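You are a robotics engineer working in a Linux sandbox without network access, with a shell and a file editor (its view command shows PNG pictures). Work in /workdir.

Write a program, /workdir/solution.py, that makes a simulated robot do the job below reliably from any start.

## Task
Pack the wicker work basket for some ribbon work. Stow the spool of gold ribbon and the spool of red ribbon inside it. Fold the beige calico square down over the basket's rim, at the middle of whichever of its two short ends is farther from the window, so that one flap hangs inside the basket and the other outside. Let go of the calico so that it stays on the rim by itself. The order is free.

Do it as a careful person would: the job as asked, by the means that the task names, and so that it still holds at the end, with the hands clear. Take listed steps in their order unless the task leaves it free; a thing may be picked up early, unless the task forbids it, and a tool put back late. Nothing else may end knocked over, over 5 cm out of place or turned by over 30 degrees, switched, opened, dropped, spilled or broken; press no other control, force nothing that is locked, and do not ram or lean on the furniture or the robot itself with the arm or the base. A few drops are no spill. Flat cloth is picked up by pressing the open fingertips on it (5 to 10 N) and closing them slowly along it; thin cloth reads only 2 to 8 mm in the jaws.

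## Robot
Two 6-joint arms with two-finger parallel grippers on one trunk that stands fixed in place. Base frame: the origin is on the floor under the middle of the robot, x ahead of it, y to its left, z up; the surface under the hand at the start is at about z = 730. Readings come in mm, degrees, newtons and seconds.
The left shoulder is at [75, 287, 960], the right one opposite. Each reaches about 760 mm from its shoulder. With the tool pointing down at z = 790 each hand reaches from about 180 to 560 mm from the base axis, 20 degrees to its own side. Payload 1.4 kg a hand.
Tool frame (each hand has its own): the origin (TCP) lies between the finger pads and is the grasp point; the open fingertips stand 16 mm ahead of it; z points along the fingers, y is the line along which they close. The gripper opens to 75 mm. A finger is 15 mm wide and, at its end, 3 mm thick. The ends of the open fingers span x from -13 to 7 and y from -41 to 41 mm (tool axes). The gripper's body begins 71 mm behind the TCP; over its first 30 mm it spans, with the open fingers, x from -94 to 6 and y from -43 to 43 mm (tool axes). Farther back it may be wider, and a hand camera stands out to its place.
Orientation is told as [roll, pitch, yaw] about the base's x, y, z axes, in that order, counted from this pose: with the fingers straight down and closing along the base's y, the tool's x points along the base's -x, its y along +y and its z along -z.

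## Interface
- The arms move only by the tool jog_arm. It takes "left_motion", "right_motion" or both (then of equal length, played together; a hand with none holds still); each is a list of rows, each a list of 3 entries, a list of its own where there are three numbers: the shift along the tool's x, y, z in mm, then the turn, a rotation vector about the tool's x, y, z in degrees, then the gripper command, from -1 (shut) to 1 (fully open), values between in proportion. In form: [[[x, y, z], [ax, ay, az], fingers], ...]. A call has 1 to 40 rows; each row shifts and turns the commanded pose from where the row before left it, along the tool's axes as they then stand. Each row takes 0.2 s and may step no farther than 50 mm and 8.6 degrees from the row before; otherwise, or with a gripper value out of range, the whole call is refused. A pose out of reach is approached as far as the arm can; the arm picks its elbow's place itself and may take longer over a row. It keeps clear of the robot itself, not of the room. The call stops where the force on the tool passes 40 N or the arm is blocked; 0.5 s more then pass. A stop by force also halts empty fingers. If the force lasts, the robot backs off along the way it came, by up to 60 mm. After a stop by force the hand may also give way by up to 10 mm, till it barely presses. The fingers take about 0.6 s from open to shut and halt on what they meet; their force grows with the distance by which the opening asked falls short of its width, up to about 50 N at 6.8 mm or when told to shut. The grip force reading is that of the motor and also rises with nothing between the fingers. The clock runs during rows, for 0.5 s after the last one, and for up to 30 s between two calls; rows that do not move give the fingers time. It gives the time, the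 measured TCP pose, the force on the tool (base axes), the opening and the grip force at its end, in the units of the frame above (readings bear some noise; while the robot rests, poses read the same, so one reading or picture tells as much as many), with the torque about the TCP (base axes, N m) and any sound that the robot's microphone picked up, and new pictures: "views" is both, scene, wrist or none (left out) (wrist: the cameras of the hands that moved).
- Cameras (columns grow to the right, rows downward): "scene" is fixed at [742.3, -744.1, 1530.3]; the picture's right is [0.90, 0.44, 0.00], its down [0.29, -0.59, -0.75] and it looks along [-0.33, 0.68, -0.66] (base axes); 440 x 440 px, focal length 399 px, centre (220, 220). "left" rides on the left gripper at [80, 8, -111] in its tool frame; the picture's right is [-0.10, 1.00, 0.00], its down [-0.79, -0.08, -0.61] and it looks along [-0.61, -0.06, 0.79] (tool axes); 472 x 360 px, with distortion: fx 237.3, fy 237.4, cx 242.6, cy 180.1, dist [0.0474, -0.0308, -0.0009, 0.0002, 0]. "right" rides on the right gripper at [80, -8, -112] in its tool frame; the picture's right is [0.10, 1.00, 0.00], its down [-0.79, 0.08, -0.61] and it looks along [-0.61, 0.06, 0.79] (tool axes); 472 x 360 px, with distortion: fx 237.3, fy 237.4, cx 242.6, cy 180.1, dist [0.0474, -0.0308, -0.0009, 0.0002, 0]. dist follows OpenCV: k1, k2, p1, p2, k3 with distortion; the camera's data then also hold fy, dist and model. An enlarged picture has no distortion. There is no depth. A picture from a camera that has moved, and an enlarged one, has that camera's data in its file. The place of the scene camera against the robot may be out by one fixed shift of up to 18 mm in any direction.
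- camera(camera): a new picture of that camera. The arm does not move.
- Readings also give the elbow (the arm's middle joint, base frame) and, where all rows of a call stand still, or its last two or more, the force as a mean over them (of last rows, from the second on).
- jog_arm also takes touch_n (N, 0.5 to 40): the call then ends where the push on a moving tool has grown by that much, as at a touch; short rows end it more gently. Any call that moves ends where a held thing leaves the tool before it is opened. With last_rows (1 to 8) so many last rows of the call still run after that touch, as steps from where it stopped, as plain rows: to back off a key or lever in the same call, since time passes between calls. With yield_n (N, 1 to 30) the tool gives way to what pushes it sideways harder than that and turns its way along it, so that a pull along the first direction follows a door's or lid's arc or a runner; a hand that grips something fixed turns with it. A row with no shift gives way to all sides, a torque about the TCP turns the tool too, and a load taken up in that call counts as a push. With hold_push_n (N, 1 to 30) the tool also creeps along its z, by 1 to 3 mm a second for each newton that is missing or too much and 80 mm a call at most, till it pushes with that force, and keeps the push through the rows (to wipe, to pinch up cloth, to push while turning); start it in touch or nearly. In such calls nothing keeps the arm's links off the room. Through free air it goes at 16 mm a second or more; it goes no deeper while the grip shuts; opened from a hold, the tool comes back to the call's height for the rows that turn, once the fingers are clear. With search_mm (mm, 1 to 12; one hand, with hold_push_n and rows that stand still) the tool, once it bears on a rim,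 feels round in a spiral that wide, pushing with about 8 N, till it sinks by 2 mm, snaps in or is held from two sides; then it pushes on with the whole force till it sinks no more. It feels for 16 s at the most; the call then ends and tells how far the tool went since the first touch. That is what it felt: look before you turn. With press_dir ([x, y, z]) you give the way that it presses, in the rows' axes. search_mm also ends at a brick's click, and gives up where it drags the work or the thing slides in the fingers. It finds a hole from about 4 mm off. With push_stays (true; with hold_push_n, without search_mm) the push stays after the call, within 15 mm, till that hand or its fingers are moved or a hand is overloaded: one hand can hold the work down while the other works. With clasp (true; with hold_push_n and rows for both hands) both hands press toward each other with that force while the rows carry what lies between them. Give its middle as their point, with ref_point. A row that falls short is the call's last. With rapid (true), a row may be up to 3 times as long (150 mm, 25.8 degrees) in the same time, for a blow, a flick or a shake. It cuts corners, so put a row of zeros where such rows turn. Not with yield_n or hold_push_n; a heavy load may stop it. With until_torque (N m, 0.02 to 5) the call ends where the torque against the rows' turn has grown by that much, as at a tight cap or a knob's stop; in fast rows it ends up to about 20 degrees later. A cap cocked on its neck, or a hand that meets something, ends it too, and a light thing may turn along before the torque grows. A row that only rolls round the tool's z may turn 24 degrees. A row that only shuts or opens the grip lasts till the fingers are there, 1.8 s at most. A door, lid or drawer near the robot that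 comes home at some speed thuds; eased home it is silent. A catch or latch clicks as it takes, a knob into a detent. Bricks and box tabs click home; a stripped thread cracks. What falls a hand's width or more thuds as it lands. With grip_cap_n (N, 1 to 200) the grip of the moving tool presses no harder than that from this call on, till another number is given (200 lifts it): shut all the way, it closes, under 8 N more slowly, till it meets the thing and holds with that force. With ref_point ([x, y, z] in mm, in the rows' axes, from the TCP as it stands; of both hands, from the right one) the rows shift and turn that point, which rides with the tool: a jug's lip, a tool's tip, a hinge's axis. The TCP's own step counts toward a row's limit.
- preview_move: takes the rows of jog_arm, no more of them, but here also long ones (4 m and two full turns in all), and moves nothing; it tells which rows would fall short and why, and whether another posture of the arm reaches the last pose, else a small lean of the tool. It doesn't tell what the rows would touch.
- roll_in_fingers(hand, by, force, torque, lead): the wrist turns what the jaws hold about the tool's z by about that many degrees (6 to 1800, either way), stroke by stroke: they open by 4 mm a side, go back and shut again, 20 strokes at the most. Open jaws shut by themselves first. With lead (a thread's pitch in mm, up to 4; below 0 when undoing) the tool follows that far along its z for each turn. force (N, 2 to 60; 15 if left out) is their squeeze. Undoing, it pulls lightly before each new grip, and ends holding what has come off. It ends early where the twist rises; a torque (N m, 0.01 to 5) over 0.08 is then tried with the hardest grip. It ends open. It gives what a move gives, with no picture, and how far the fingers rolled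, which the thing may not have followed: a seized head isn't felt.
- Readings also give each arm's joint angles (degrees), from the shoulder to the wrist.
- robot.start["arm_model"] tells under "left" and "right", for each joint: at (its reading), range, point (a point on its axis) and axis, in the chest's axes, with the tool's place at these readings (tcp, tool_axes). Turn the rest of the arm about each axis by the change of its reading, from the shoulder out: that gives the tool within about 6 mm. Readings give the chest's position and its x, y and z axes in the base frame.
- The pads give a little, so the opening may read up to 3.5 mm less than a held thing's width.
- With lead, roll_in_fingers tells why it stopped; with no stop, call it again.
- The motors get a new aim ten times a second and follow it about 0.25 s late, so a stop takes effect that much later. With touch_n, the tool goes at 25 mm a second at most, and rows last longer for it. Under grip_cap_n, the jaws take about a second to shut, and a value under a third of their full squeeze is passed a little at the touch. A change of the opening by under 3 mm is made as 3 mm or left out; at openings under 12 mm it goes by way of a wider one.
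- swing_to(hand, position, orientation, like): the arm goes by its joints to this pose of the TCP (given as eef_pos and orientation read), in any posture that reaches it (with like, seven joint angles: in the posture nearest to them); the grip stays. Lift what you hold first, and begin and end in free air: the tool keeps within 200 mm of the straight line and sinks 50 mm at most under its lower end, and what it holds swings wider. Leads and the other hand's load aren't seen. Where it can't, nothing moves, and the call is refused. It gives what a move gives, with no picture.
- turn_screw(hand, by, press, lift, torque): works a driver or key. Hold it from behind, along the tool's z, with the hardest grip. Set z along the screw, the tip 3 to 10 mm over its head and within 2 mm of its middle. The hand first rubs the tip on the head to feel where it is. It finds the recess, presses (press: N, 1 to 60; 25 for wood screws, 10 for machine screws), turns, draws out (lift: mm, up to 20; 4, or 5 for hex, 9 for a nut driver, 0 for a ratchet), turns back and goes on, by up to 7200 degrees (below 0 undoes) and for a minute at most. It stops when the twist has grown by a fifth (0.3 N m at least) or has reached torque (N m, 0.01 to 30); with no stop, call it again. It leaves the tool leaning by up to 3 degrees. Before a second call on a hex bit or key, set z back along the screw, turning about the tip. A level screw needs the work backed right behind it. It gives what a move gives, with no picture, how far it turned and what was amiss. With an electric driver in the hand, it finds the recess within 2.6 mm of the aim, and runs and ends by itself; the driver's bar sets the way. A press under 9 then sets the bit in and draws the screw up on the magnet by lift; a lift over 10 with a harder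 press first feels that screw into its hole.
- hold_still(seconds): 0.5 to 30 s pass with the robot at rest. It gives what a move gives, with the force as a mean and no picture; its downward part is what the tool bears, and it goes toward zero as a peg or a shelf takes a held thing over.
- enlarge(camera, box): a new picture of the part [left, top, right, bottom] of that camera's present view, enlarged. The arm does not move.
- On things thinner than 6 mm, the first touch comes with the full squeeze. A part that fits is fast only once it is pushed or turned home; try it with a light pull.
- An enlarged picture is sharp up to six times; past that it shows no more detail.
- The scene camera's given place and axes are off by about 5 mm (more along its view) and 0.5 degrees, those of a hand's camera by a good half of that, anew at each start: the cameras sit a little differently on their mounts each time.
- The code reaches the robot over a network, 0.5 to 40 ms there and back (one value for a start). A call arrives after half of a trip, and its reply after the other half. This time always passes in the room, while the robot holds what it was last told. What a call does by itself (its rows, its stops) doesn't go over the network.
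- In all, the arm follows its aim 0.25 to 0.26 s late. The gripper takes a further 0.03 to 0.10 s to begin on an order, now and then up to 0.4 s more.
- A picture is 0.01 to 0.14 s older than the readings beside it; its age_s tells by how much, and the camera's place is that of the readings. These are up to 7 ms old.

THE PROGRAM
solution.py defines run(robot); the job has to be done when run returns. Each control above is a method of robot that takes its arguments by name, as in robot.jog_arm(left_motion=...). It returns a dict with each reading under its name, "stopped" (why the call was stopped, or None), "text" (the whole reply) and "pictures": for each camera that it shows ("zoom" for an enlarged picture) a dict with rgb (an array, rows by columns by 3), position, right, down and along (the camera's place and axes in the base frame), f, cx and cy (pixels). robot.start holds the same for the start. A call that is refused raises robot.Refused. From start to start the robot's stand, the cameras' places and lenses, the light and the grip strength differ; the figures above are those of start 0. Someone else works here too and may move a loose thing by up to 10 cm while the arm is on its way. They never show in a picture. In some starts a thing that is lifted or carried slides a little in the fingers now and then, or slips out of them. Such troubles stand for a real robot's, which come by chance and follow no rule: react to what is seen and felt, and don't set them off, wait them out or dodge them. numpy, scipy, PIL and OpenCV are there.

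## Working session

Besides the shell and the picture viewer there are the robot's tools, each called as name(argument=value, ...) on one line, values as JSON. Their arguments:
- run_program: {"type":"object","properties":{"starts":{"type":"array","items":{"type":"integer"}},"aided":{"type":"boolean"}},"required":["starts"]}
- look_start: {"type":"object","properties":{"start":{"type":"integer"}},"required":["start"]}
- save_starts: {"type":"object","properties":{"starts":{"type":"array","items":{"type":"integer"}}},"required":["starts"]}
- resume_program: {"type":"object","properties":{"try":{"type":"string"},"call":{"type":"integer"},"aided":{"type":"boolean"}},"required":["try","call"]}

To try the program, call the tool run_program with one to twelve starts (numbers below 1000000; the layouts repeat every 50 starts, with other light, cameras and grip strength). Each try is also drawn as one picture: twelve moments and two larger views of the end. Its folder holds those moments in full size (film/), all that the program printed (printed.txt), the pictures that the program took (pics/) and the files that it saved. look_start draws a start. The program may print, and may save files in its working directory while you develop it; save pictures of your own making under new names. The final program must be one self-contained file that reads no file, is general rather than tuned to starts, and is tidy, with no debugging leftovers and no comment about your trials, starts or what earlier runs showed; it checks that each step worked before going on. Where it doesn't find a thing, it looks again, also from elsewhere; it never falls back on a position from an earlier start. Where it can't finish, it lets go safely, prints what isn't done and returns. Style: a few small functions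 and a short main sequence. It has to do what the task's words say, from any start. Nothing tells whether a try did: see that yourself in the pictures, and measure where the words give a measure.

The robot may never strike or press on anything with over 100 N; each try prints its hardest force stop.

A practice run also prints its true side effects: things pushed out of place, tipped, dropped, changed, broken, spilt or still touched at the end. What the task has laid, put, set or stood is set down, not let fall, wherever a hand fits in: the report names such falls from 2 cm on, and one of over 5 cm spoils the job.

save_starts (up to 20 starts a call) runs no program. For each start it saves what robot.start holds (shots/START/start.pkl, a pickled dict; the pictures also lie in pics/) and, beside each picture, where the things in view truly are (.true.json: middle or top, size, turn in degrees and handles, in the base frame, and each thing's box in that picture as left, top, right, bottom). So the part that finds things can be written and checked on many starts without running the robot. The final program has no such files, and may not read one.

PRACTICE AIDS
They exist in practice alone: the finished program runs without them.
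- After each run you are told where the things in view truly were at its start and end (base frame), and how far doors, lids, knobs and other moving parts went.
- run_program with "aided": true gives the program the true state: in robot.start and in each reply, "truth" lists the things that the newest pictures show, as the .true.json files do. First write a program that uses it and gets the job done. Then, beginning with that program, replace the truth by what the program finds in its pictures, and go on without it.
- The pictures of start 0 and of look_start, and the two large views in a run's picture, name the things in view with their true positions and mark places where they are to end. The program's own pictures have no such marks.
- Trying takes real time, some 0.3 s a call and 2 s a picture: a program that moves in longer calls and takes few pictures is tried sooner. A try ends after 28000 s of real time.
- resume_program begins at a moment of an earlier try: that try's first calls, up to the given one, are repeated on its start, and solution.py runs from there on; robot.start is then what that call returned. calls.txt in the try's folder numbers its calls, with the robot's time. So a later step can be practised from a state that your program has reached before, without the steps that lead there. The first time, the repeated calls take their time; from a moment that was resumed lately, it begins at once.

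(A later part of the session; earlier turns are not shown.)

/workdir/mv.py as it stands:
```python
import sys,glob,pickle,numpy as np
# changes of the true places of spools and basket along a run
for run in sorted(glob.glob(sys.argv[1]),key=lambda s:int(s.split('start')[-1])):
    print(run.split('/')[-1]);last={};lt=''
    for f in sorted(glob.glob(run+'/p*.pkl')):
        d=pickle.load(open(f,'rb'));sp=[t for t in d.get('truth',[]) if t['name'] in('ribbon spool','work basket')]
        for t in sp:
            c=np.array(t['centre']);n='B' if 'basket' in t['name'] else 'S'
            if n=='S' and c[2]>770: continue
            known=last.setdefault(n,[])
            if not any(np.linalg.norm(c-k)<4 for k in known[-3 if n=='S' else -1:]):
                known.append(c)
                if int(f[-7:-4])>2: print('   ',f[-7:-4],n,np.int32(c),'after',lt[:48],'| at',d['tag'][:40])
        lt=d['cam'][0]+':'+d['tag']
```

View /workdir/view/a.png

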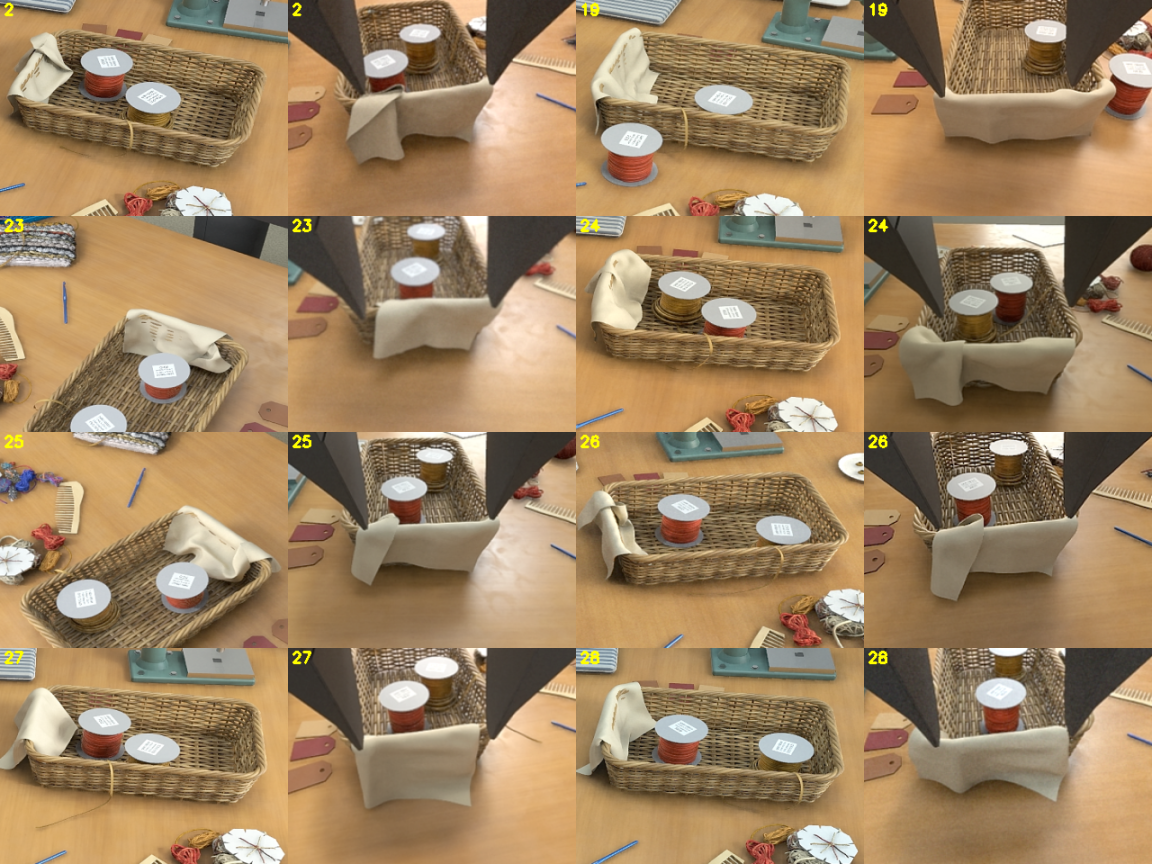

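```bash
cd /workdir; f(){ grep -E 'plan_place|pick_spool \[|flange_in|place_for|TROUBLE|ribbon_in|= spool_in' runs/023_start$1/log.txt | sed -E 's/, \[0.0, 0.0, 1.0\]//; s/ += //' | cut -c1-100; }; f 19 | sed -n '14,42p'; echo ---; f 23 | sed -n '/not ahead/,$p' | grep -v "spool_in" | head -24; echo ---;  f 28 | grep -v spool_in | sed -n '/held thing/,$p' | head -22; python3 mv.py 'runs/023_start2[38]' | cut -c1-110
```

```text
spool_in ['gold'] [0.711, [564.0, -136.0, 765.0]]
place_for_packing ['gold'] (461, 153, 'yaw', 0.1)
place_for_packing ['gold'] (462, 184, 'yaw', 3.4)
spool_in ['gold'] [0.659, [576.0, -128.0, 765.0]]
flange_in [] [0.775, [562.2, -133.8, 806.7]]
spool_in ['gold'] [0.656, [578.2, -127.8, 765.0]]
flange_in [] [0.785, [563.5, -133.1, 806.3]]
plan_place ['gold'] [('right', 72, 32, 0, True), [412.6, 153.7, 774.0]]
ribbon_in ['gold'] [0.856, 0.0]
pick_spool ['gold'] [('right', 18, 32, 0, True), [-0.5, 2.9, 6.3]]
plan_place ['gold'] [('right', 72, 32, 0, True), [412.6, 153.7, 774.0]]
flange_in [] [0.8, [431.4, 142.4, 819.4]]
spool_in ['red'] [0.829, [596.0, -24.0, 765.0]]
spool_in ['red'] [0.836, [598.0, -24.0, 765.0]]
place_for_packing ['red'] (462, 184, 'yaw', 3.4)
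spool_in ['red'] [0.776, [608.0, -14.0, 765.0]]
flange_in [] [0.772, [595.2, -22.2, 808.1]]
spool_in ['red'] [0.756, [609.2, -14.2, 765.0]]
flange_in [] [0.769, [594.8, -22.2, 808.8]]
TROUBLE no free spot in the basket is in reach for the red spool
spool_in ['red'] [0.831, [596.8, -24.2, 765.0]]
spool_in ['red'] [0.841, [596.8, -24.2, 765.0]]
place_for_packing ['red'] (462, 184, 'yaw', 3.3)
spool_in ['red'] [0.766, [610.8, -16.2, 765.0]]
flange_in [] [0.768, [595.9, -24.8, 808.7]]
spool_in ['red'] [0.749, [611.9, -12.8, 765.0]]
flange_in [] [0.77, [595.6, -22.8, 808.9]]
TROUBLE no free spot in the basket is in reach for the red spool
spool_in ['red'] [0.825, [595.6, -24.8, 765.0]]
---
TROUBLE the spool is not ahead of the jaws
place_for_packing ['red'] (449, 191, 'yaw', 1.0)
flange_in [] [0.571, [624.0, 63.4, 791.5]]
flange_in [] [0.607, [622.9, 63.5, 790.5]]
TROUBLE the spool has moved
place_for_packing ['red'] (450, 191, 'yaw', 1.0)
flange_in [] [0.56, [622.4, 63.1, 791.8]]
flange_in [] [0.603, [623.2, 63.2, 791.4]]
TROUBLE the spool has moved
place_for_packing ['red'] (450, 192, 'yaw', 1.0)
flange_in [] [0.56, [623.3, 63.2, 791.4]]
flange_in [] [0.619, [622.7, 63.8, 790.0]]
TROUBLE the spool has moved
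place_for_packing ['red'] (450, 192, 'yaw', 1.0)
flange_in [] [0.557, [623.8, 63.2, 791.5]]
flange_in [] [0.604, [622.9, 62.5, 790.9]]
TROUBLE the spool has moved
place_for_packing ['red'] (450, 192, 'yaw', 0.9)
flange_in [] [0.721, [623.8, 56.5, 800.6]]
flange_in [] [0.741, [622.3, 56.1, 800.6]]
plan_place ['red'] [('right', 75, 52, 0, True), [398.1, 191.2, 774.0]]
ribbon_in ['red'] [0.903, 0.0]
pick_spool ['red'] [('right', 32, 52, 0, True), [1.3, 1.7, 0.6]]
plan_place ['red'] [('right', 75, 52, 0, True), [398.1, 191.2, 774.0]]
---
TROUBLE stopped in row 7 (right hand): the held thing left the tool; the commanded pose is now the m
place_for_packing ['gold'] (474, 148, 'yaw', -3.0)
flange_in [] [0.779, [608.1, -126.1, 798.9]]
flange_in [] [0.775, [608.1, -125.8, 798.3]]
plan_place ['gold'] [('right', 54, 34, 0, True), [488.0, 120.2, 774.0]]
ribbon_in ['gold'] [0.809, -2.0]
pick_spool ['gold'] [('right', 18, 32, 0, True), [-2.2, -0.2, -1.7]]
plan_place ['gold'] [('right', 54, 34, 0, True), [488.0, 120.2, 774.0]]
flange_in [] [0.687, [494.9, 121.6, 811.8]]
place_for_packing ['red'] (474, 148, 'yaw', -2.9)
flange_in [] [0.659, [672.5, 5.9, 798.8]]
flange_in [] [0.615, [682.1, 18.1, 798.1]]
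flange_in [] [0.626, [681.3, 17.6, 798.6]]
TROUBLE the spool has moved
place_for_packing ['red'] (474, 147, 'yaw', -2.9)
flange_in [] [0.626, [681.3, 18.3, 798.9]]
flange_in [] [0.625, [681.0, 18.3, 797.8]]
plan_place ['red'] [('right', 71, 60, 0, True), [422.5, 150.6, 774.0]]
ribbon_in ['red'] [0.883, -2.0]
pick_spool ['red'] [('right', 27, 64, 0, True), [-0.3, 0.7, -2.2]]
plan_place ['red'] [('right', 71, 60, 0, True), [422.5, 150.6, 774.0]]
flange_in [] [0.426, [421.3, 153.2, 811.5]]
023_start23
    031 B [454 191 775] after s:scene<bare_share<_bs2<check_basket<slide_baske | at scene<search<find_basket<s
    036 S [545 -95 766] after r:picture<pick_spool<g<stow_spool<attempt | at scene<search<find_spool<stow_spoo
    052 S [624  57 765] after l:picture<sight_spool<pick_spool<g<stow_spool | at picture<pick_spool<g<stow_spo
    090 B [652 177 775] after s:scene<bare_share<_bs2<check_basket<slide_baske | at scene<search<find_basket<s
023_start28
    031 B [466 143 775] after s:scene<bare_share<_bs2<check_basket<slide_baske | at scene<search<find_basket<s
    036 S [ 603 -127  766] after r:picture<pick_spool<g<stow_spool<attempt | at scene<search<find_spool<stow_s
    050 S [669  10 765] after s:scene<search<find_basket<stow_spool<attempt | at picture<sight_spool<pick_spoo
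    051 S [674  17 765] after r:picture<sight_spool<pick_spool<g<stow_spool | at picture<sight_spool<pick_spoo
    066 B [696 107 775] after s:scene<bare_share<_bs2<check_basket<slide_baske | at scene<search<find_basket<s
```

```bash
cd /workdir && cat src/head.py src/arm.py && wc -l src/*.py && cat b.sh
```

```text
"""Pack the work basket: hang the calico over its rim and stow the two spools of ribbon.

The left hand hangs the calico and then draws the basket into the right hand's reach by its rim.
The spools are taken by their top flanges and stood in it, and the basket is slid back to its place.
"""
import copy

import cv2
import numpy as np
from scipy.optimize import minimize
from scipy.spatial.transform import Rotation

# Lengths are in mm and angles in degrees, in the base frame.
TABLE = 730.0
RIM = TABLE + 90
FLOOR = TABLE + 9
BASKET_HALF = np.array([150.0, 100.0])
CORNER = 36.0
RIM_LINE = 143.0
COLOURS = ('gold', 'red')
SPOOL_RADIUS, SPOOL_HEIGHT = 34.5, 70.0
CALICO_SIDE = 195.0
JAWS = 75.0

WORK_AREA = np.array([560.0, 0.0, TABLE])
UP = np.array([0.0, 0.0, 1.0])


class Trouble(Exception):
    """A step went wrong."""


def heading(degrees):
    """The level unit vector with this bearing."""
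    return np.array([np.cos(np.radians(degrees)), np.sin(np.radians(degrees)), 0.0])


def bearing(vector):
    return np.degrees(np.arctan2(vector[1], vector[0]))


def at_height(point, z):
    return np.array([point[0], point[1], z], float)


def apart(a, b):
    """The level distance between two points."""
    return np.hypot(a[0] - b[0], a[1] - b[1])


# ---------------------------------------------------------------- moving

FINGERS_DOWN = np.diag([-1.0, 1.0, -1.0])


def attitude(toward, tilt, twist=0.0):
    """Tool axes: the fingers lean from straight down toward a bearing, twisted about themselves."""
    return Rotation.from_euler('ZYZ', [toward, -tilt, twist], degrees=True).as_matrix() @ FINGERS_DOWN


class Arm:
    """One arm, moved through poses: pairs of a position and the tool's axes."""

    def __init__(self, robot, side):
        self.robot, self.side, self.state = robot, side, robot.start
        self.sign = 1 if side == 'left' else -1
        self.shoulder = np.array([60.0, 300.0 * self.sign, 960.0])
        self.opening = JAWS
        self.way_back = []  # poses that return what the hand carries to where it lay

    @property
    def pos(self):
        return np.array(self.state[self.side + '_eef_pos'])

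    @property
    def axes(self):
        angles = self.state[self.side + '_orientation']
        return Rotation.from_euler('xyz', angles, degrees=True).as_matrix() @ FINGERS_DOWN

    @property
    def width(self):
        return self.state[self.side + '_gripper_width']

    def facing(self, point):
        return bearing(point - self.shoulder)

    def reaches(self, point, axes):
        """Whether the pose leaves the elbow well bent and the wrist short of its stop."""
        wrist = point + axes @ [-44.5, 0, -240.5] - self.shoulder
        out = np.hypot(wrist[0], wrist[1])
        span = np.hypot(out - 20, wrist[2])
        if not 120 < span < 488:
            return False
        forearm = np.arctan2(wrist[2], out - 20) - np.arccos((span ** 2 + 252 ** 2 - 264 ** 2) / (2 * 252 * span))
        lean = np.arctan2(axes[:2, 2] @ wrist[:2] / out, -axes[2, 2])
        return np.degrees(forearm - lean) < 8

    def least_tilt(self, point, toward, twist=0.0, tilt=0.0):
        """The least lean, from tilt on, at which the point is in reach; 90 if it never is."""
        return next((t for t in np.arange(tilt, 75) if self.reaches(point, attitude(toward, t, twist))), 90)

    def pose(self, point, toward, twist=0.0, tilt=0.0):
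        """A pose at the point that leans by tilt, or by as much more as the reach needs."""
        tilt = self.least_tilt(point, toward, twist, tilt)
        if tilt == 90:
            raise Trouble(f'it is out of reach of the {self.side} arm')
        return point, attitude(toward, tilt, twist)

    def near(self, point, axes):
        """The pose with these axes, drawn in toward the shoulder as far as the reach needs."""
        drawn_in = (point - back * heading(self.facing(point)) for back in range(0, 500, 3))
        return next((p for p in drawn_in if self.reaches(p, axes)), point), axes

    def play(self, steps, **options):
        """Runs steps of a shift and a turn in the tool's axes and an opening."""
        rows = [[list(map(float, shift)), list(map(float, turn)), float(2 * opening / JAWS - 1)]
                for shift, turn, opening in steps]
        for i in range(0, len(rows), 40):
            self.state = self.robot.jog_arm(**{self.side + '_motion': rows[i:i + 40]}, **options)
            if self.state['stopped']:
                raise Trouble(self.state['stopped'])

    def move(self, *poses, step=15.0):
        """Goes along straight lines through the poses, by at most step a row."""
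        steps, pos, axes = [], self.pos, self.axes
        for goal, goal_axes in poses:
            turn = Rotation.from_matrix(axes.T @ goal_axes).as_rotvec(degrees=True)
            count = int(max(np.linalg.norm(goal - pos) / step, np.linalg.norm(turn) / min(8, step / 3))) + 1
            for _ in range(count):
                steps.append((axes.T @ (goal - pos) / count, turn / count, self.opening))
                axes = axes @ Rotation.from_rotvec(turn / count, degrees=True).as_matrix()
            pos = goal
        self.play(steps)

    def arrive(self, *poses, step=10.0, within=3.0):
        """Like move, and then takes out what the soft joints have left over. Gives what is still left."""
        self.move(*poses, step=step)
        for _ in range(3):
            if np.linalg.norm(self.pos - poses[-1][0]) > within:
                self.move(poses[-1], step=8)
        return np.linalg.norm(self.pos - poses[-1][0])

    def travel(self, pose):
        """Goes to a pose high over the table and round the shoulder."""
        poses = [pose]
        if abs(self.facing(self.pos) - self.facing(pose[0])) > 45:
            halfway = Rotation.from_matrix([self.axes, pose[1]]).mean().as_matrix()
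            way = heading((self.facing(self.pos) + self.facing(pose[0])) / 2)
            poses.insert(0, (at_height(self.shoulder + 320 * way, 990), halfway))
        self.move(*poses, step=40)

    def fingers(self, opening, rows=2, **options):
        """Sets the jaws and gives them some rows' time, with the tool standing still."""
        self.opening = opening
        self.play([(np.zeros(3), np.zeros(3), opening)] * rows, **options)

    def park(self):
        """Rises and swings out to the side, clear of the work and of the scene camera's view."""
        if self.pos[2] < RIM + 90:
            self.move(self.near(at_height(self.pos, RIM + 110), self.axes), step=20)
        self.opening = JAWS
        rest = at_height(self.shoulder + 280 * heading(62 * self.sign), 1000)
        if np.linalg.norm(self.pos - rest) > 30:
            self.travel((rest, attitude(20 * self.sign, 0)))

    def withdraw(self):
        """Sets down what the hand may still carry, lets go and parks."""
        way_back, self.way_back = self.way_back, []
        if way_back and self.width > 0.8 and 'left the tool' not in (self.state['stopped'] or ''):
            self.arrive(*way_back, within=6)
        if self.opening < 60:
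            self.fingers(JAWS)
        self.park()

    def picture(self):
        """The hand camera's whole view, without distortion."""
        rows, columns = self.robot.start['pictures'][self.side]['rgb'].shape[:2]
        return self.robot.enlarge(camera=self.side, box=[0, 0, columns, rows])['pictures']['zoom']

    def overview(self, point, _half):
        """Aims the hand camera at a point from well above and gives its picture."""
        toward = self.facing(point)
        out = np.clip(apart(point, self.shoulder) - 150, 280, 430)
        place = at_height(self.shoulder + out * heading(toward), 1020)
        tilt = np.degrees(np.arctan2(apart(point, self.shoulder) - out, place[2] - point[2])) - 12
        self.travel(self.near(place, attitude(toward, max(tilt, 0))))
        return self.picture()

   85 src/aided1.py
   90 src/aided2.py
  139 src/arm.py
   57 src/dev.py
   39 src/dev0.py
   33 src/exp_fold.py
   44 src/exp_pinch.py
   49 src/head.py
  494 src/job.py
   18 src/lab1.py
   83 src/lab2.py
  270 src/see.py
 1401 total
cd /workdir && python3 mk.py src/head.py src/arm.py src/see.py src/job.py src/dev.py && python3 -c "import ast;ast.parse(open('solution.py').read())" && echo built
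```

```bash
cd /workdir && cat src/see.py
```

```text
# ---------------------------------------------------------------- reading pictures

def project(picture, points):
    """Pixels of base-frame points; those behind the camera fall far outside the picture."""
    rays = np.asarray(points) - picture['position']
    depth = np.maximum(rays @ picture['along'], 1e-3)
    return np.stack([picture['cx'] + picture['f'] * (rays @ picture['right']) / depth,
                     picture['cy'] + picture['f'] * (rays @ picture['down']) / depth], -1)


def blur(image, sigma):
    return cv2.GaussianBlur(image, (0, 0), sigma)


def ramp(values, zero, one):
    return np.clip((values - zero) / (one - zero), 0, 1)


def tints(rgb):
    """Red over green, green over blue and brightness, as logarithms."""
    return np.log(rgb + 8) @ np.float32([[1, 0, 0], [-1, 1, 1], [0, -1, 0]])


def grain(brightness, sigma):
    return blur(np.abs(brightness - blur(brightness, sigma)), sigma)


def wood_tint(picture):
    """The table's tint in this picture: it stands in for the light and the camera's colour cast."""
    tint = tints(blur(np.float32(picture['rgb']), 1))
    wood = (tint[..., 0] > 0.12) & (tint[..., 1] > 0.28) & (grain(tint[..., 2], 3) < 0.02)
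    return np.median(tint[wood], 0) if wood.sum() > 200 else np.float32([0.31, 0.52, 4.76])


class View:
    """A picture redrawn on a plane through a centre, with its colours told against the table's.

    The plane is level, unless the directions of its rows and columns are given.
    """

    def __init__(self, picture, centre, half, scale=2.0, axes=np.eye(3)[:2]):
        self.eye, self.centre = np.array(picture['position']), np.array(centre, float)
        self.scale, self.axes = scale, np.array(axes)
        self.middle = int(half / scale)
        self.size = 2 * self.middle + 1
        self.points = self.place(np.dstack(np.meshgrid(np.arange(self.size), np.arange(self.size))))
        pixels = np.float32(project(picture, self.points))
        self.seen = ((pixels >= 0) & (pixels <= np.array(picture['rgb'].shape[1::-1]) - 1)).all(-1)
        rgb = cv2.remap(np.float32(picture['rgb']), np.clip(pixels, -1, 5000), None, cv2.INTER_LINEAR,
                        borderMode=cv2.BORDER_REPLICATE)
        self.grain = grain(tints(rgb)[..., 2], 3.5 / scale)
        self.wood = wood_tint(picture)
        self.tint = tints(blur(rgb, 0.8)) - self.wood

    def place(self, cells):
        """Base-frame points of cells of the view."""
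        return self.centre + (np.asarray(cells, float) - self.middle) * self.scale @ self.axes

    def cells(self, points):
        """Where base-frame points, on the plane or off it, show in the view."""
        rays, normal = np.asarray(points) - self.eye, np.cross(*self.axes)
        depth = np.maximum(rays @ normal / ((self.centre - self.eye) @ normal), 1e-3)
        return (self.eye + rays / depth[..., None] - self.centre) @ self.axes.T / self.scale + self.middle

    def silhouette(self, points):
        """The share of each cell that a convex body with these corners covers."""
        hull = cv2.convexHull(np.int32(np.clip(self.cells(points), -5000, 5000) * 16))
        return cv2.fillConvexPoly(np.zeros((self.size, self.size), np.uint8), hull, 255, cv2.LINE_AA, 4) / np.float32(255)

    def like(self, red, yellow, spread):
        """How well each cell has this tint, from 0 to 1."""
        distance = np.hypot(self.tint[..., 0] - red, 0.8 * (self.tint[..., 1] - yellow))
        return ramp(distance, 1.5 * spread, 0.75 * spread) * self.seen

    def stuff(self, name):
        """How well each cell looks like the named stuff, from 0 to 1."""
        red, yellow, bright = self.tint.transpose(2, 0, 1)
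        return self.seen * {
            'wood': lambda: self.like(0, 0, 0.13) * ramp(self.grain, 0.09, 0.03),
            'wicker': lambda: self.like(-0.08, -0.08, 0.15) * ramp(self.grain, 0.03, 0.09),
            'calico': lambda: self.like(-0.26, -0.32, 0.09) * ramp(bright, -0.9, -0.6) * ramp(self.grain, 0.1, 0.05),
            'cloth': lambda: ramp(-red - yellow, 0.08, 0.2) * ramp(self.grain, 0.08, 0.04),
            'flange': lambda: np.maximum(self.like(-0.34, -0.51, 0.13), self.like(*-self.wood[:2], 0.1)) * ramp(bright, -0.8, -0.4),
            'red': lambda: ramp(red - yellow, 0.3, 0.5) * ramp(red, 0.1, 0.25),
            'gold': lambda: ramp(yellow - red, 0.08, 0.2) * ramp(yellow, -0.05, 0.1),
        }[name]()


def best_fit(misfit, start, steps):
    """The parameters near start at which misfit is least."""
    simplex = np.vstack([start, start + np.diag(steps)])
    return minimize(misfit, start, method='Nelder-Mead',
                    options=dict(initial_simplex=simplex, xatol=0.2, fatol=np.inf)).x


def stamp(image, pattern):
    """The mean of the image under the pattern, for the pattern centred on every cell."""
    return cv2.filter2D(np.float32(image), -1, np.float32(pattern / (pattern.sum() + 1)), borderType=cv2.BORDER_CONSTANT)


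def mean_under(image, pattern):
    return np.vdot(image, pattern) / (pattern.sum() + 1)


def largest_patch(mask):
    count, labels, stats, _ = cv2.connectedComponentsWithStats(mask)
    return labels == (1 + np.argmax(stats[1:, cv2.CC_STAT_AREA]) if count > 1 else -1)


def opened(mask, size):
    return cv2.morphologyEx(np.uint8(mask), cv2.MORPH_OPEN, np.ones((size, size)))


def peak(view, scores):
    row, column = np.unravel_index(np.argmax(scores), scores.shape)
    return scores[row, column], view.place([column, row])


class Basket:
    """The basket by the middle of its rim and the bearing of its long axis, away from the robot."""

    def __init__(self, centre, yaw):
        self.centre, self.yaw = at_height(centre, RIM), (yaw + 90) % 180 - 90
        self.axes = np.array([heading(self.yaw), heading(self.yaw + 90), UP])

    def point(self, along, across=0.0, up=0.0):
        return self.centre + np.array([along, across, up]) @ self.axes

    def local(self, points):
        return (np.asarray(points) - self.centre) @ self.axes.T

    def outside(self, points):
        """The level distance of points from the rim's outer edge; below zero within it."""
        beyond = np.abs(self.local(points)[..., :2]) - BASKET_HALF + CORNER
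        return np.linalg.norm(np.maximum(beyond, 0), axis=-1) + np.minimum(beyond.max(-1), 0) - CORNER

    def corners(self):
        turn = np.radians(np.arange(5, 360, 10))
        round_ = np.c_[np.cos(turn), np.sin(turn)]
        rings = [np.c_[np.sign(round_) * (BASKET_HALF - CORNER) + (CORNER - inset) * round_, 0 * turn + up]
                 for inset, up in ((3, -1), (0, -7), (15, TABLE - RIM))]
        return self.centre + np.vstack(rings) @ self.axes


def basket_in(picture, around, half):
    """Fits the basket's outline to the wicker in a picture. Gives the fit, its centre and the basket."""
    view = View(picture, at_height(around, RIM), half)
    wicker, wood = view.stuff('wicker'), view.stuff('wood')
    evidence = wicker - wood
    trials = [(*peak(view, stamp(evidence, view.silhouette(Basket(view.centre, yaw).corners()))), yaw)
              for yaw in range(-90, 90, 15)]
    _, centre, yaw = max(trials, key=lambda trial: trial[0])
    fit = best_fit(lambda p: -np.vdot(evidence, view.silhouette(Basket(p[:2], p[2]).corners())),
                   np.r_[centre[:2], yaw], [10, 10, 6])
    basket = Basket(fit[:2], fit[2])
    return mean_under(wicker - 2 * wood, view.silhouette(basket.corners())), basket.centre, basket


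def circle(centre, axis, radius):
    turn = np.radians(np.arange(0, 360, 15))[:, None]
    first = np.cross(axis, [0.6, 0, 0.8])
    first /= np.linalg.norm(first)
    return centre + radius * (np.cos(turn) * first + np.sin(turn) * np.cross(axis, first))


def spool_sketch(view, centre, axis):
    """What shows of a spool's flanges, of its ribbon and of the ground round it."""
    toward = axis * np.sign(axis @ (view.eye - centre)) * SPOOL_HEIGHT / 2
    near, far = (view.silhouette(circle(centre + end, axis, SPOOL_RADIUS)) for end in (toward, -toward))
    ribbon = view.silhouette(np.vstack([circle(centre + end, axis, 26) for end in (toward, -toward)])) * (1 - near)
    whole = np.maximum(ribbon, np.maximum(near, far))
    around = cv2.dilate(whole, np.ones((11, 11))) - cv2.dilate(whole, np.ones((3, 3)))
    return np.maximum(near, 0.3 * far * (1 - ribbon)), ribbon, around


def spool_in(picture, around, half, colour, axes):
    """Seeks a spool with its axis along any of axes. Gives the fit, its middle and its axis."""
    view = View(picture, at_height(around, TABLE + SPOOL_HEIGHT / 2), half)
    grey, wound = view.stuff('flange'), view.stuff(colour)
    trials = []
    for axis in axes:
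        flanges, ribbon, ground = spool_sketch(view, view.centre, axis)
        fits = stamp(grey, flanges) * np.sqrt(np.abs(stamp(wound, ribbon))) * (1 - stamp(np.maximum(grey, wound), ground))
        trials.append((*peak(view, fits), axis))
    return max(trials, key=lambda trial: trial[0])


def flange_in(picture, top):
    """Fits an ellipse to the edge of a spool's top near the given point. Gives how well, and its middle.

    Its width across the line of sight tells the distance, even if the camera is tipped.
    """
    view = View(picture, top, 115, scale=1.0)
    grey, colours = view.stuff('flange'), np.float32(view.tint * [1, 1, 0.4])
    near_by = view.silhouette(circle(view.centre, UP, 42))
    turn = np.radians(np.arange(0, 360, 10))[:, None]
    across, away = (wave(turn) * heading(bearing(top - view.eye) + a) for wave, a in ((np.cos, 90), (np.sin, 0)))
    ring = lambda p, out: at_height(p, top[2]) + (p[2] + out) * across + (p[3] + out) * away

    def edge(p):
        rings = np.float32(view.cells([ring(p, out * p[2] / SPOOL_RADIUS) for out in (-5, -2, 2)]))
        deep, inner, outer = cv2.remap(colours, rings, None, cv2.INTER_LINEAR)
        contrast = np.tanh(np.linalg.norm(outer - inner, axis=1) / 0.3) - np.tanh(np.linalg.norm(inner - deep, axis=1) / 0.3)
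        return contrast.mean() - 0.5 * (p[3] / p[2] - 1) ** 2

    def fit_from(size):
        radii = SPOOL_RADIUS * np.array([size, size ** 1.6])
        disc = [view.silhouette(ring(np.r_[top[:2], radii], out)) for out in (-3, 3, 11)]
        _, guess = peak(view, (stamp(grey, disc[0]) - 0.7 * stamp(grey, disc[2] - disc[1]) + 1) * near_by)
        return best_fit(lambda p: -edge(p), np.r_[guess[:2], radii], [2, 2, 1.5, 1.5])

    fit = max(map(fit_from, 1.09 ** np.arange(-4, 6)), key=edge)
    return edge(fit), view.eye + (at_height(fit, top[2]) - view.eye) * SPOOL_RADIUS / fit[2]


def spool_top_in(picture, around, colour):
    """Seeks a standing spool near a point. Gives how well its top fits and the top's middle."""
    fit, middle, _ = spool_in(picture, around, 140, colour, [UP])
    return flange_in(picture, at_height(middle, TABLE + SPOOL_HEIGHT)) if fit > 0.25 else (0, middle)


def calico_in(picture, around, half, basket):
    """The largest patch of calico on the table by the basket. Gives its share of the square, its middle and its points."""
    view = View(picture, at_height(around, TABLE), half)
    top = view.points[opened(view.stuff('wood') + view.stuff('wicker') > 0.5, 5) > 0]
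    if len(top) < 3:
        return 0, view.centre, top
    near_by = np.linalg.norm(view.points - basket.point(-300), axis=-1) < 330
    table = near_by & (view.silhouette(top) > 0.5) & (view.silhouette(basket.corners()) < 0.5)
    points = view.points[largest_patch(opened((view.stuff('calico') > 0.5) & table, 5))]
    return len(points) * (view.scale / CALICO_SIDE) ** 2, points.mean(0) if len(points) else view.centre, points


def ribbon_in(picture, middle, colour):
    """Seeks a standing spool's ribbon from the side. Gives how well it shows, and how far left of the middle."""
    left = heading(bearing(middle - picture['position']) + 90)
    view = View(picture, middle, 70, axes=(left, UP))
    fit, found = peak(view, stamp(view.stuff(colour), np.ones((17, 27))))
    return fit, (found - middle) @ left


def calico_edge_in(picture, spot, forward, aside):
    """How far ahead of a spot the calico gives way to bare table, on a strip so far to the left of it."""
    view = View(picture, spot, 140, scale=1.0)
    ahead, left = np.arange(-40, 100), np.cross(UP, forward)
    strip = spot + ahead[:, None, None] * forward + (aside + np.arange(-15, 15, 3))[:, None] * left
    warmth = cv2.remap(view.tint[..., 0] + view.tint[..., 1], np.float32(view.cells(strip)), None, cv2.INTER_LINEAR).mean(1)
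    rise = np.convolve(warmth, [1, 1, 1, 0, 0, 0, -1, -1, -1], 'valid') / 3
    return ahead[4 + np.argmax(rise > max(0.15, 0.7 * rise.max()))] + 2 if rise.max() > 0.15 else None


def flap_in(picture, basket):
    """How long the calico looks on the outside of the basket's near wall, at its middle."""
    view = View(picture, basket.point(-BASKET_HALF[0], 0, -70), 130, axes=(basket.axes[1], UP))
    strip = (view.stuff('cloth') * (view.tint[..., 2] > -1.2))[:, view.middle - 20:view.middle + 21]
    return view.scale * np.sum(strip.mean(1) > 0.3)


def window_in(picture):
    """The largest busy patch on the plain walls above the horizon. Gives its share of the picture and its bearing."""
    rgb = np.float32(picture['rgb'])
    columns, rows = np.meshgrid(np.arange(rgb.shape[1]) - picture['cx'], np.arange(rgb.shape[0]) - picture['cy'])
    rays = np.dstack([columns, rows, 0 * rows + picture['f']]) @ [picture[key] for key in ('right', 'down', 'along')]
    brightness = tints(blur(rgb, 1))[..., 2]
    busy = grain(brightness, 4)
    fingers = cv2.dilate(opened(brightness < np.median(brightness) - 0.8, 7), np.ones((21, 21)))
    window = largest_patch(opened((busy > 2 * np.percentile(busy, 30) + 0.006) & (rays[..., 2] > 0) & (fingers == 0), 35))
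    return window.mean(), bearing(rays[window].sum(0))
```

```bash
cd /workdir && sed -n 1,330p src/job.py
```

```text
# ---------------------------------------------------------------- finding things

class Bench:
    """The two arms, the cameras and what has been seen of the things."""

    def __init__(self, robot):
        self.robot = robot
        self.left, self.right = Arm(robot, 'left'), Arm(robot, 'right')
        self.scene_offset = np.zeros(3)
        self.window = None  # its bearing
        self.basket = self.first_seen = self.home = None  # the basket now, at first, and before it was slid
        self.spools = {}  # colour: its middle and axis, as last seen on the table
        self.stowed = {}  # colour: its middle, in the basket's own axes
        self.handled = set()
        self.left_error = np.zeros(3)  # where the left hand measures things, less where the scene camera does
        self.pinch_tilt, self.pinched_edge = -6.0, None

    def scene(self, around, half):
        """The scene camera's picture of the table round a point, with the camera's place corrected."""
        whole = self.robot.start['pictures']['scene']
        corners = [at_height(around - self.scene_offset + half * heading(a), z) for a in range(0, 360, 30) for z in (TABLE, RIM)]
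        pixels, size = project(whole, corners), np.array(whole['rgb'].shape[1::-1])
        low = np.clip(pixels.min(0), 0, size - 80)
        high = np.clip(pixels.max(0), low + 80, size)
        picture = self.robot.enlarge(camera='scene', box=[int(v) for v in (*low, *high)])['pictures']['zoom']
        return dict(picture, position=picture['position'] + self.scene_offset)

    def search(self, name, seek, around, enough):
        """Looks widely and then closely with the scene camera and, failing that, with each hand's."""
        hands = sorted((self.left, self.right), key=lambda arm: apart(arm.shoulder, around))
        for start in (around, WORK_AREA):
            for arm in (None, *hands):
                look = arm.overview if arm else self.scene
                guess = seek(look(start, 450), start, 450)[1]
                found = seek(look(guess, 220), guess, 260)
                if arm:
                    arm.park()
                if found[0] > enough:
                    return found[1:]
        raise Trouble(f'{name} is not to be seen')

    def find_basket(self):
        self.basket = self.search('the basket', basket_in, self.basket.centre if self.basket else WORK_AREA, 0.42)[1]
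        self.first_seen = self.first_seen or self.basket
        return self.basket

    def bare_share(self, corners):
        """How much bare table shows where a thing with these corners was seen. An arm in the way adds nothing."""
        view = View(self.scene(corners.mean(0), 220), corners.mean(0), 260)
        return mean_under(view.stuff('wood'), cv2.erode(view.silhouette(corners), np.ones((7, 7))))

    def check_basket(self):
        if self.bare_share(self.basket.corners()) > 0.06:
            raise Trouble('the basket has moved')

    def find_spool(self, colour):
        """The spool's middle and axis. Once it has been handled it may lie on its side."""
        axes = [UP] + [heading(a) for a in range(0, 180, 10) if colour in self.handled]
        around = self.spools[colour][0] if colour in self.spools else WORK_AREA
        found = self.search(f'the {colour} spool', lambda *where: spool_in(*where, colour, axes), around, 0.42)
        if colour not in self.spools or colour in self.handled or apart(found[0], around) > 45:
            self.spools[colour] = found
        return self.spools[colour]


def find_window(bench):
    """Looks round the room with the hand cameras for the window's bearing."""
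    for arm, toward in ((bench.left, -10), (bench.right, 0), (bench.left, 60), (bench.right, -60)):
        arm.travel((at_height(arm.shoulder + 420 * heading(toward), 1180), attitude(toward, 80)))
        share, direction = window_in(arm.picture())
        arm.park()
        if share > 0.02:
            bench.window = direction
            return
    raise Trouble('the window is not to be seen')


def sight_spool(arm, colour, middle, toward, tilt):
    """Hovers behind a standing spool until two looks agree. Gives its top as this hand measures it."""
    top, last = at_height(middle, TABLE + SPOOL_HEIGHT), None
    axes = attitude(toward, min(tilt, 38))
    hover = lambda back: arm.near(top - back * axes[:, 2], axes)
    arm.travel(hover(130))
    for _ in range(8):
        arm.move(hover(75))
        fit, top = spool_top_in(arm.picture(), top, colour)
        if fit < 0.42 or abs(top[2] - TABLE - SPOOL_HEIGHT) > 45:
            raise Trouble('no spool stands where it was seen')
        if last is not None and np.linalg.norm(top - last) < 4:
            return top
        last = top
    raise Trouble('the spool does not keep still')


def align_scene_camera(bench):
    """Corrects the scene camera's place by a spool that both it and the right hand see."""
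    arm = bench.right

    def scene_sighting(middle):
        picture = bench.scene(middle, 120)
        fit, top = flange_in(picture, at_height(middle, TABLE + SPOOL_HEIGHT))
        ray = top - picture['position']
        return fit, top + ray * (TABLE + SPOOL_HEIGHT - top[2]) / ray[2]

    for colour in COLOURS:
        middle, _ = bench.find_spool(colour)
        fit, before = scene_sighting(middle)
        if fit > 0.6:
            top = sight_spool(arm, colour, middle, arm.facing(middle), 32)
            arm.park()
            fit, after = scene_sighting(top)
            if fit < 0.6 or apart(before, after) > 5:
                raise Trouble('the spool has moved')
            bench.scene_offset = at_height(bench.scene_offset + top - after, 0)
            bench.spools.clear()
            return


# ---------------------------------------------------------------- the calico

PINCH_FROM_EDGE = JAWS / 2 + 7
PINCH_ASIDE = 18.0  # the fingers are wedges that widen to the right, so the tips belong left of the middle


def hover_over_calico(bench):
    """Brings the open left hand low over the middle of the calico's edge next to the basket.

    Gives the spot under the hand and how far that is from the edge.
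    """
    arm, basket = bench.left, bench.basket
    points = bench.search('the calico', lambda *where: calico_in(*where, basket), basket.point(-300), 0.15)[1]
    bare, flat = bench.bare_share(points), 'calico' not in bench.handled
    along, across, _ = basket.local(points).T
    near, far = np.percentile(along, [1, 99])
    seen = edge = max(far, near + CALICO_SIDE * flat)  # the basket may hide this edge from the scene camera
    for look in range(4):
        pinch = min(edge - PINCH_FROM_EDGE, -BASKET_HALF[0] - 55)
        spot = at_height(basket.point(pinch, np.percentile(across, [3, 97]).mean() + PINCH_ASIDE), TABLE)
        if look == 0:
            arm.travel(arm.pose(spot + 150 * UP, basket.yaw, -90, bench.pinch_tilt))
        arm.arrive(arm.pose(spot + 38 * UP, basket.yaw, -90, bench.pinch_tilt), step=15)
        ahead = calico_edge_in(arm.picture(), spot, basket.axes[0], 12)
        if ahead is None:
            raise Trouble("the calico's edge is not where it was seen")
        edge, before = pinch + ahead, edge
        if abs(edge - before) < 4:
            break
    if bench.bare_share(points) > bare + 0.06:
        raise Trouble('the calico has moved')
    if flat:
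        bench.left_error = np.clip(edge - seen, -20, 20) * basket.axes[0]
    return spot, ahead


def pinch_calico(bench):
    """Presses the fingertips on the calico, closes them slowly along it and lifts the fold that they gather.

    Gives the length of cloth behind the pinch. A miss drags the calico along with the one fingertip
    that bore on it, which tells how to lean the hand next time.
    """
    arm, yaw = bench.left, bench.basket.yaw
    spot, from_edge = hover_over_calico(bench)
    edge = spot @ heading(yaw) + from_edge
    if bench.pinched_edge is not None:
        bench.pinch_tilt = np.clip(bench.pinch_tilt - 4 * np.sign(edge - bench.pinched_edge), -14, 6)
    above = lambda height: arm.pose(spot + height * UP, yaw, -90, bench.pinch_tilt)
    arm.move(above(20), step=8)
    bench.handled.add('calico')
    arm.fingers(JAWS, 7, hold_push_n=8)
    arm.opening = 0
    arm.play([(np.zeros(3), np.zeros(3), opening) for opening in [*np.linspace(JAWS, 0, 23)[1:], 0]], hold_push_n=8)
    arm.way_back = [above(120), above(35)]
    tail = 110 + (calico_edge_in(arm.picture(), at_height(arm.pos - 110 * heading(yaw), TABLE), -heading(yaw), 70) or 40)
    arm.move((arm.pos + 50 * UP, arm.axes))
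    bench.pinched_edge = edge if arm.width < 0.8 else None
    if arm.width < 0.8:
        raise Trouble('the pinch took no cloth')
    return tail


def fold_over_rim(bench, tail):
    """Draws the pinched calico up the near wall and down into the basket, and lets go."""
    arm, basket = bench.left, bench.basket
    radius = np.clip(tail - 88, 42, 70)  # from the rim to the pinch, for two equal flaps

    def tips_at(inward, up):
        tips = basket.point(inward - RIM_LINE, PINCH_ASIDE, up) + bench.left_error
        axes = arm.pose(tips + 10 * UP, basket.yaw, -90, 10)[1]
        return arm.pose(tips - 16 * axes[:, 2], basket.yaw, -90, 10)

    tilt = arm.least_tilt(basket.point(radius - RIM_LINE) + bench.left_error, basket.yaw, -90, 10)
    end = min(130, 180 - tilt - np.degrees(np.arcsin(32 * np.cos(np.radians(tilt)) / radius)))
    arc = [tips_at(radius * np.sin(a), radius * np.cos(a)) for a in np.radians([37, *np.linspace(60, end, 4)])]
    way_out = [tips_at(radius, 15), tips_at(radius - 10, 80)]
    arm.move(tips_at(-90, 40))
    bench.check_basket()
    arm.move(tips_at(-45, radius + 17), tips_at(0, radius + 24), tips_at(radius / 2, radius + 24))
    arm.arrive(arc[0], within=5)
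    arm.arrive(*arc[1:], within=5)
    arm.way_back = []
    arm.fingers(20)
    arm.move(*way_out, step=12)


def calico_hangs(bench):
    """Whether the calico covers the middle of the near rim, with a fair part of it outside.

    The rest of the square then has to hang inside.
    """
    arm, basket = bench.left, bench.basket
    rim = [basket.point(inward - RIM_LINE, across) for inward in (-7, 7) for across in (-35, 35)]
    view = View(bench.scene(basket.point(-RIM_LINE), 150), basket.point(-RIM_LINE), 80)
    bare = mean_under(view.stuff('wicker'), view.silhouette(rim))
    arm.travel(arm.pose(basket.point(-RIM_LINE - 90, 0, 100), basket.yaw, 0, 12))
    flap = flap_in(arm.picture(), basket)
    arm.park()
    return bare < 0.5 and 55 < flap < 245


def hang_calico(bench):
    basket = bench.find_basket()
    if bench.window is None:
        find_window(bench)
    if heading(bench.window) @ basket.axes[0] < 0:
        raise Trouble('the end farther from the window is out of reach')
    if 'calico' not in bench.handled or not calico_hangs(bench):
        fold_over_rim(bench, pinch_calico(bench))
        bench.left.park()
        bench.find_basket()
        if not calico_hangs(bench):
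            raise Trouble('the calico does not hang on the rim')


# ---------------------------------------------------------------- the basket

def slide_basket(bench, goal):
    """One stroke toward the goal, with the rim held at the near end or, to go sideways, at the left side."""
    arm, basket = bench.left, bench.basket
    along, across, _ = np.abs(basket.local(goal.centre))
    handle, twist, opening = ((0, BASKET_HALF[1] - 4, -12), 0, 48) if across > along else ((-RIM_LINE - 6, 0, -12), -90, 64)
    start, end = (b.point(*handle) + bench.left_error for b in (basket, goal))
    lean_for = lambda: max(arm.least_tilt(p + 6 * UP, b.yaw, twist) for p, b in ((start, basket), (end, goal)))
    if lean_for() > 28 and apart(start, end) > 150:
        end = start + (end - start) * 130 / apart(start, end)
    tilt = lean_for()
    grip, release = arm.pose(start, basket.yaw, twist, tilt), arm.pose(end, goal.yaw, twist, tilt)
    arm.opening = opening
    arm.travel(arm.near(start + 130 * UP, grip[1]))
    arm.arrive(arm.near(start + 55 * UP, grip[1]), step=15, within=5)
    bench.check_basket()
    if arm.arrive(grip) > 8:
        raise Trouble('the hand has met something')
    arm.fingers(0, 3, grip_cap_n=20)
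    if not 5 < arm.width < 40:
        raise Trouble('the jaws did not take the rim')
    bench.home = bench.home or basket
    arm.arrive((start + 6 * UP, grip[1]), (end + 6 * UP, release[1]), release, step=9, within=4)
    arm.move((arm.pos + 12 * heading(bearing(start - end)), arm.axes))  # eases the soft wrist, or it springs on
    arm.fingers(opening)
    arm.move((arm.pos - 70 * arm.axes[:, 2], arm.axes))
    arm.park()
    bench.find_basket()


def place_for_packing(bench, colour):
    """Where the basket is best packed: where it is, or drawn past the spools to where the calico lay."""
    now, first = bench.basket, bench.first_seen
    waiting = {other: middle for other, (middle, _) in bench.spools.items() if other not in bench.stowed}

    def gap(place, part):
        between = Basket(now.centre + part * (place.centre - now.centre), now.yaw + part * (place.yaw - now.yaw))
        return min(between.outside(middle) for middle in waiting.values()) - SPOOL_RADIUS

    def cost(place):
        trial = copy.copy(bench)
        trial.basket = place
        picks = sum(plan_pick(trial, other)[0] * (1 if other == colour else 0.5) for other in waiting)
        if place is now:
            return picks
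        least = min(gap(place, part) for part in (0.3, 0.5, 0.75, 1))
        effort = (45 if bench.home else 20) + 0.02 * apart(place.centre, now.centre) + max(0, first.local(place.centre)[1] - 30)
        return picks + effort + max(0, 20 - least) + 500 * (least < min(gap(now, 0), 12) - 4)

    places = [Basket(first.point(-pull, aside), first.yaw) for pull in range(0, 241, 20) for aside in range(0, 76, 15)]
    return min([now] + [place for place in places if place.point(-RIM_LINE)[0] > 295 and apart(place.centre, now.centre) > 20], key=cost)


def bring_basket(bench, colour):
    for _ in range(3):
        place = place_for_packing(bench, colour)
        if place is bench.basket:
            return
        slide_basket(bench, place)


def return_basket(bench):
    bench.find_basket()
    home = bench.home or bench.basket
    for _ in range(3):
        if apart(bench.basket.centre, home.centre) > 20 or abs(bench.basket.yaw - home.yaw) > 15:
            slide_basket(bench, home)
    if apart(bench.basket.centre, home.centre) > 35 or abs(bench.basket.yaw - home.yaw) > 20:
        raise Trouble('the basket does not come to its place')


# ---------------------------------------------------------------- the spools

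SPOTS = [(15, -28), (-52, 28), (-52, -28), (15, 28), (-52, 0), (60, -28), (60, 28)]
FLANGE_IN_JAWS = np.array([-8.0, 0.0, -6.0])
CORE_IN_JAWS = np.array([-12.0, 0.0, 4.0])
HAND_OUTLINE = np.array(
    [[x, y, z] for y in (-41, 41) for z in np.linspace(16, -71, 7) for x in (7, -13 + 0.93 * (z - 16))]
    + [[80 + x, y, -111 + z] for x in (-15, 15) for y in (-22, 0, 22) for z in (-15, 15)])


def clearance(bench, colour, *poses):
    """How far the open hand and its camera stay from the table, the basket's wall and the other spool."""
    points = np.vstack([pos + HAND_OUTLINE @ axes.T for pos, axes in poses])
    gap = lambda level, top: np.hypot(np.maximum(level, 0), np.maximum(points[:, 2] - top, 0)).min()
    gaps = [gap(np.abs(bench.basket.outside(points) + 9) - 9, RIM), gap(0, TABLE - 8)]
    for other, (middle, _) in bench.spools.items():
        middle = bench.basket.point(*bench.stowed[other]) if other in bench.stowed else middle
        if other != colour:
            gaps.append(gap(np.linalg.norm((points - middle)[:, :2], axis=1) - SPOOL_RADIUS, FLOOR + SPOOL_HEIGHT))
    return min(gaps)


class Grasp:
    """A way to hold a spool: a standing one across its top flange, a lying one across its core."""
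```

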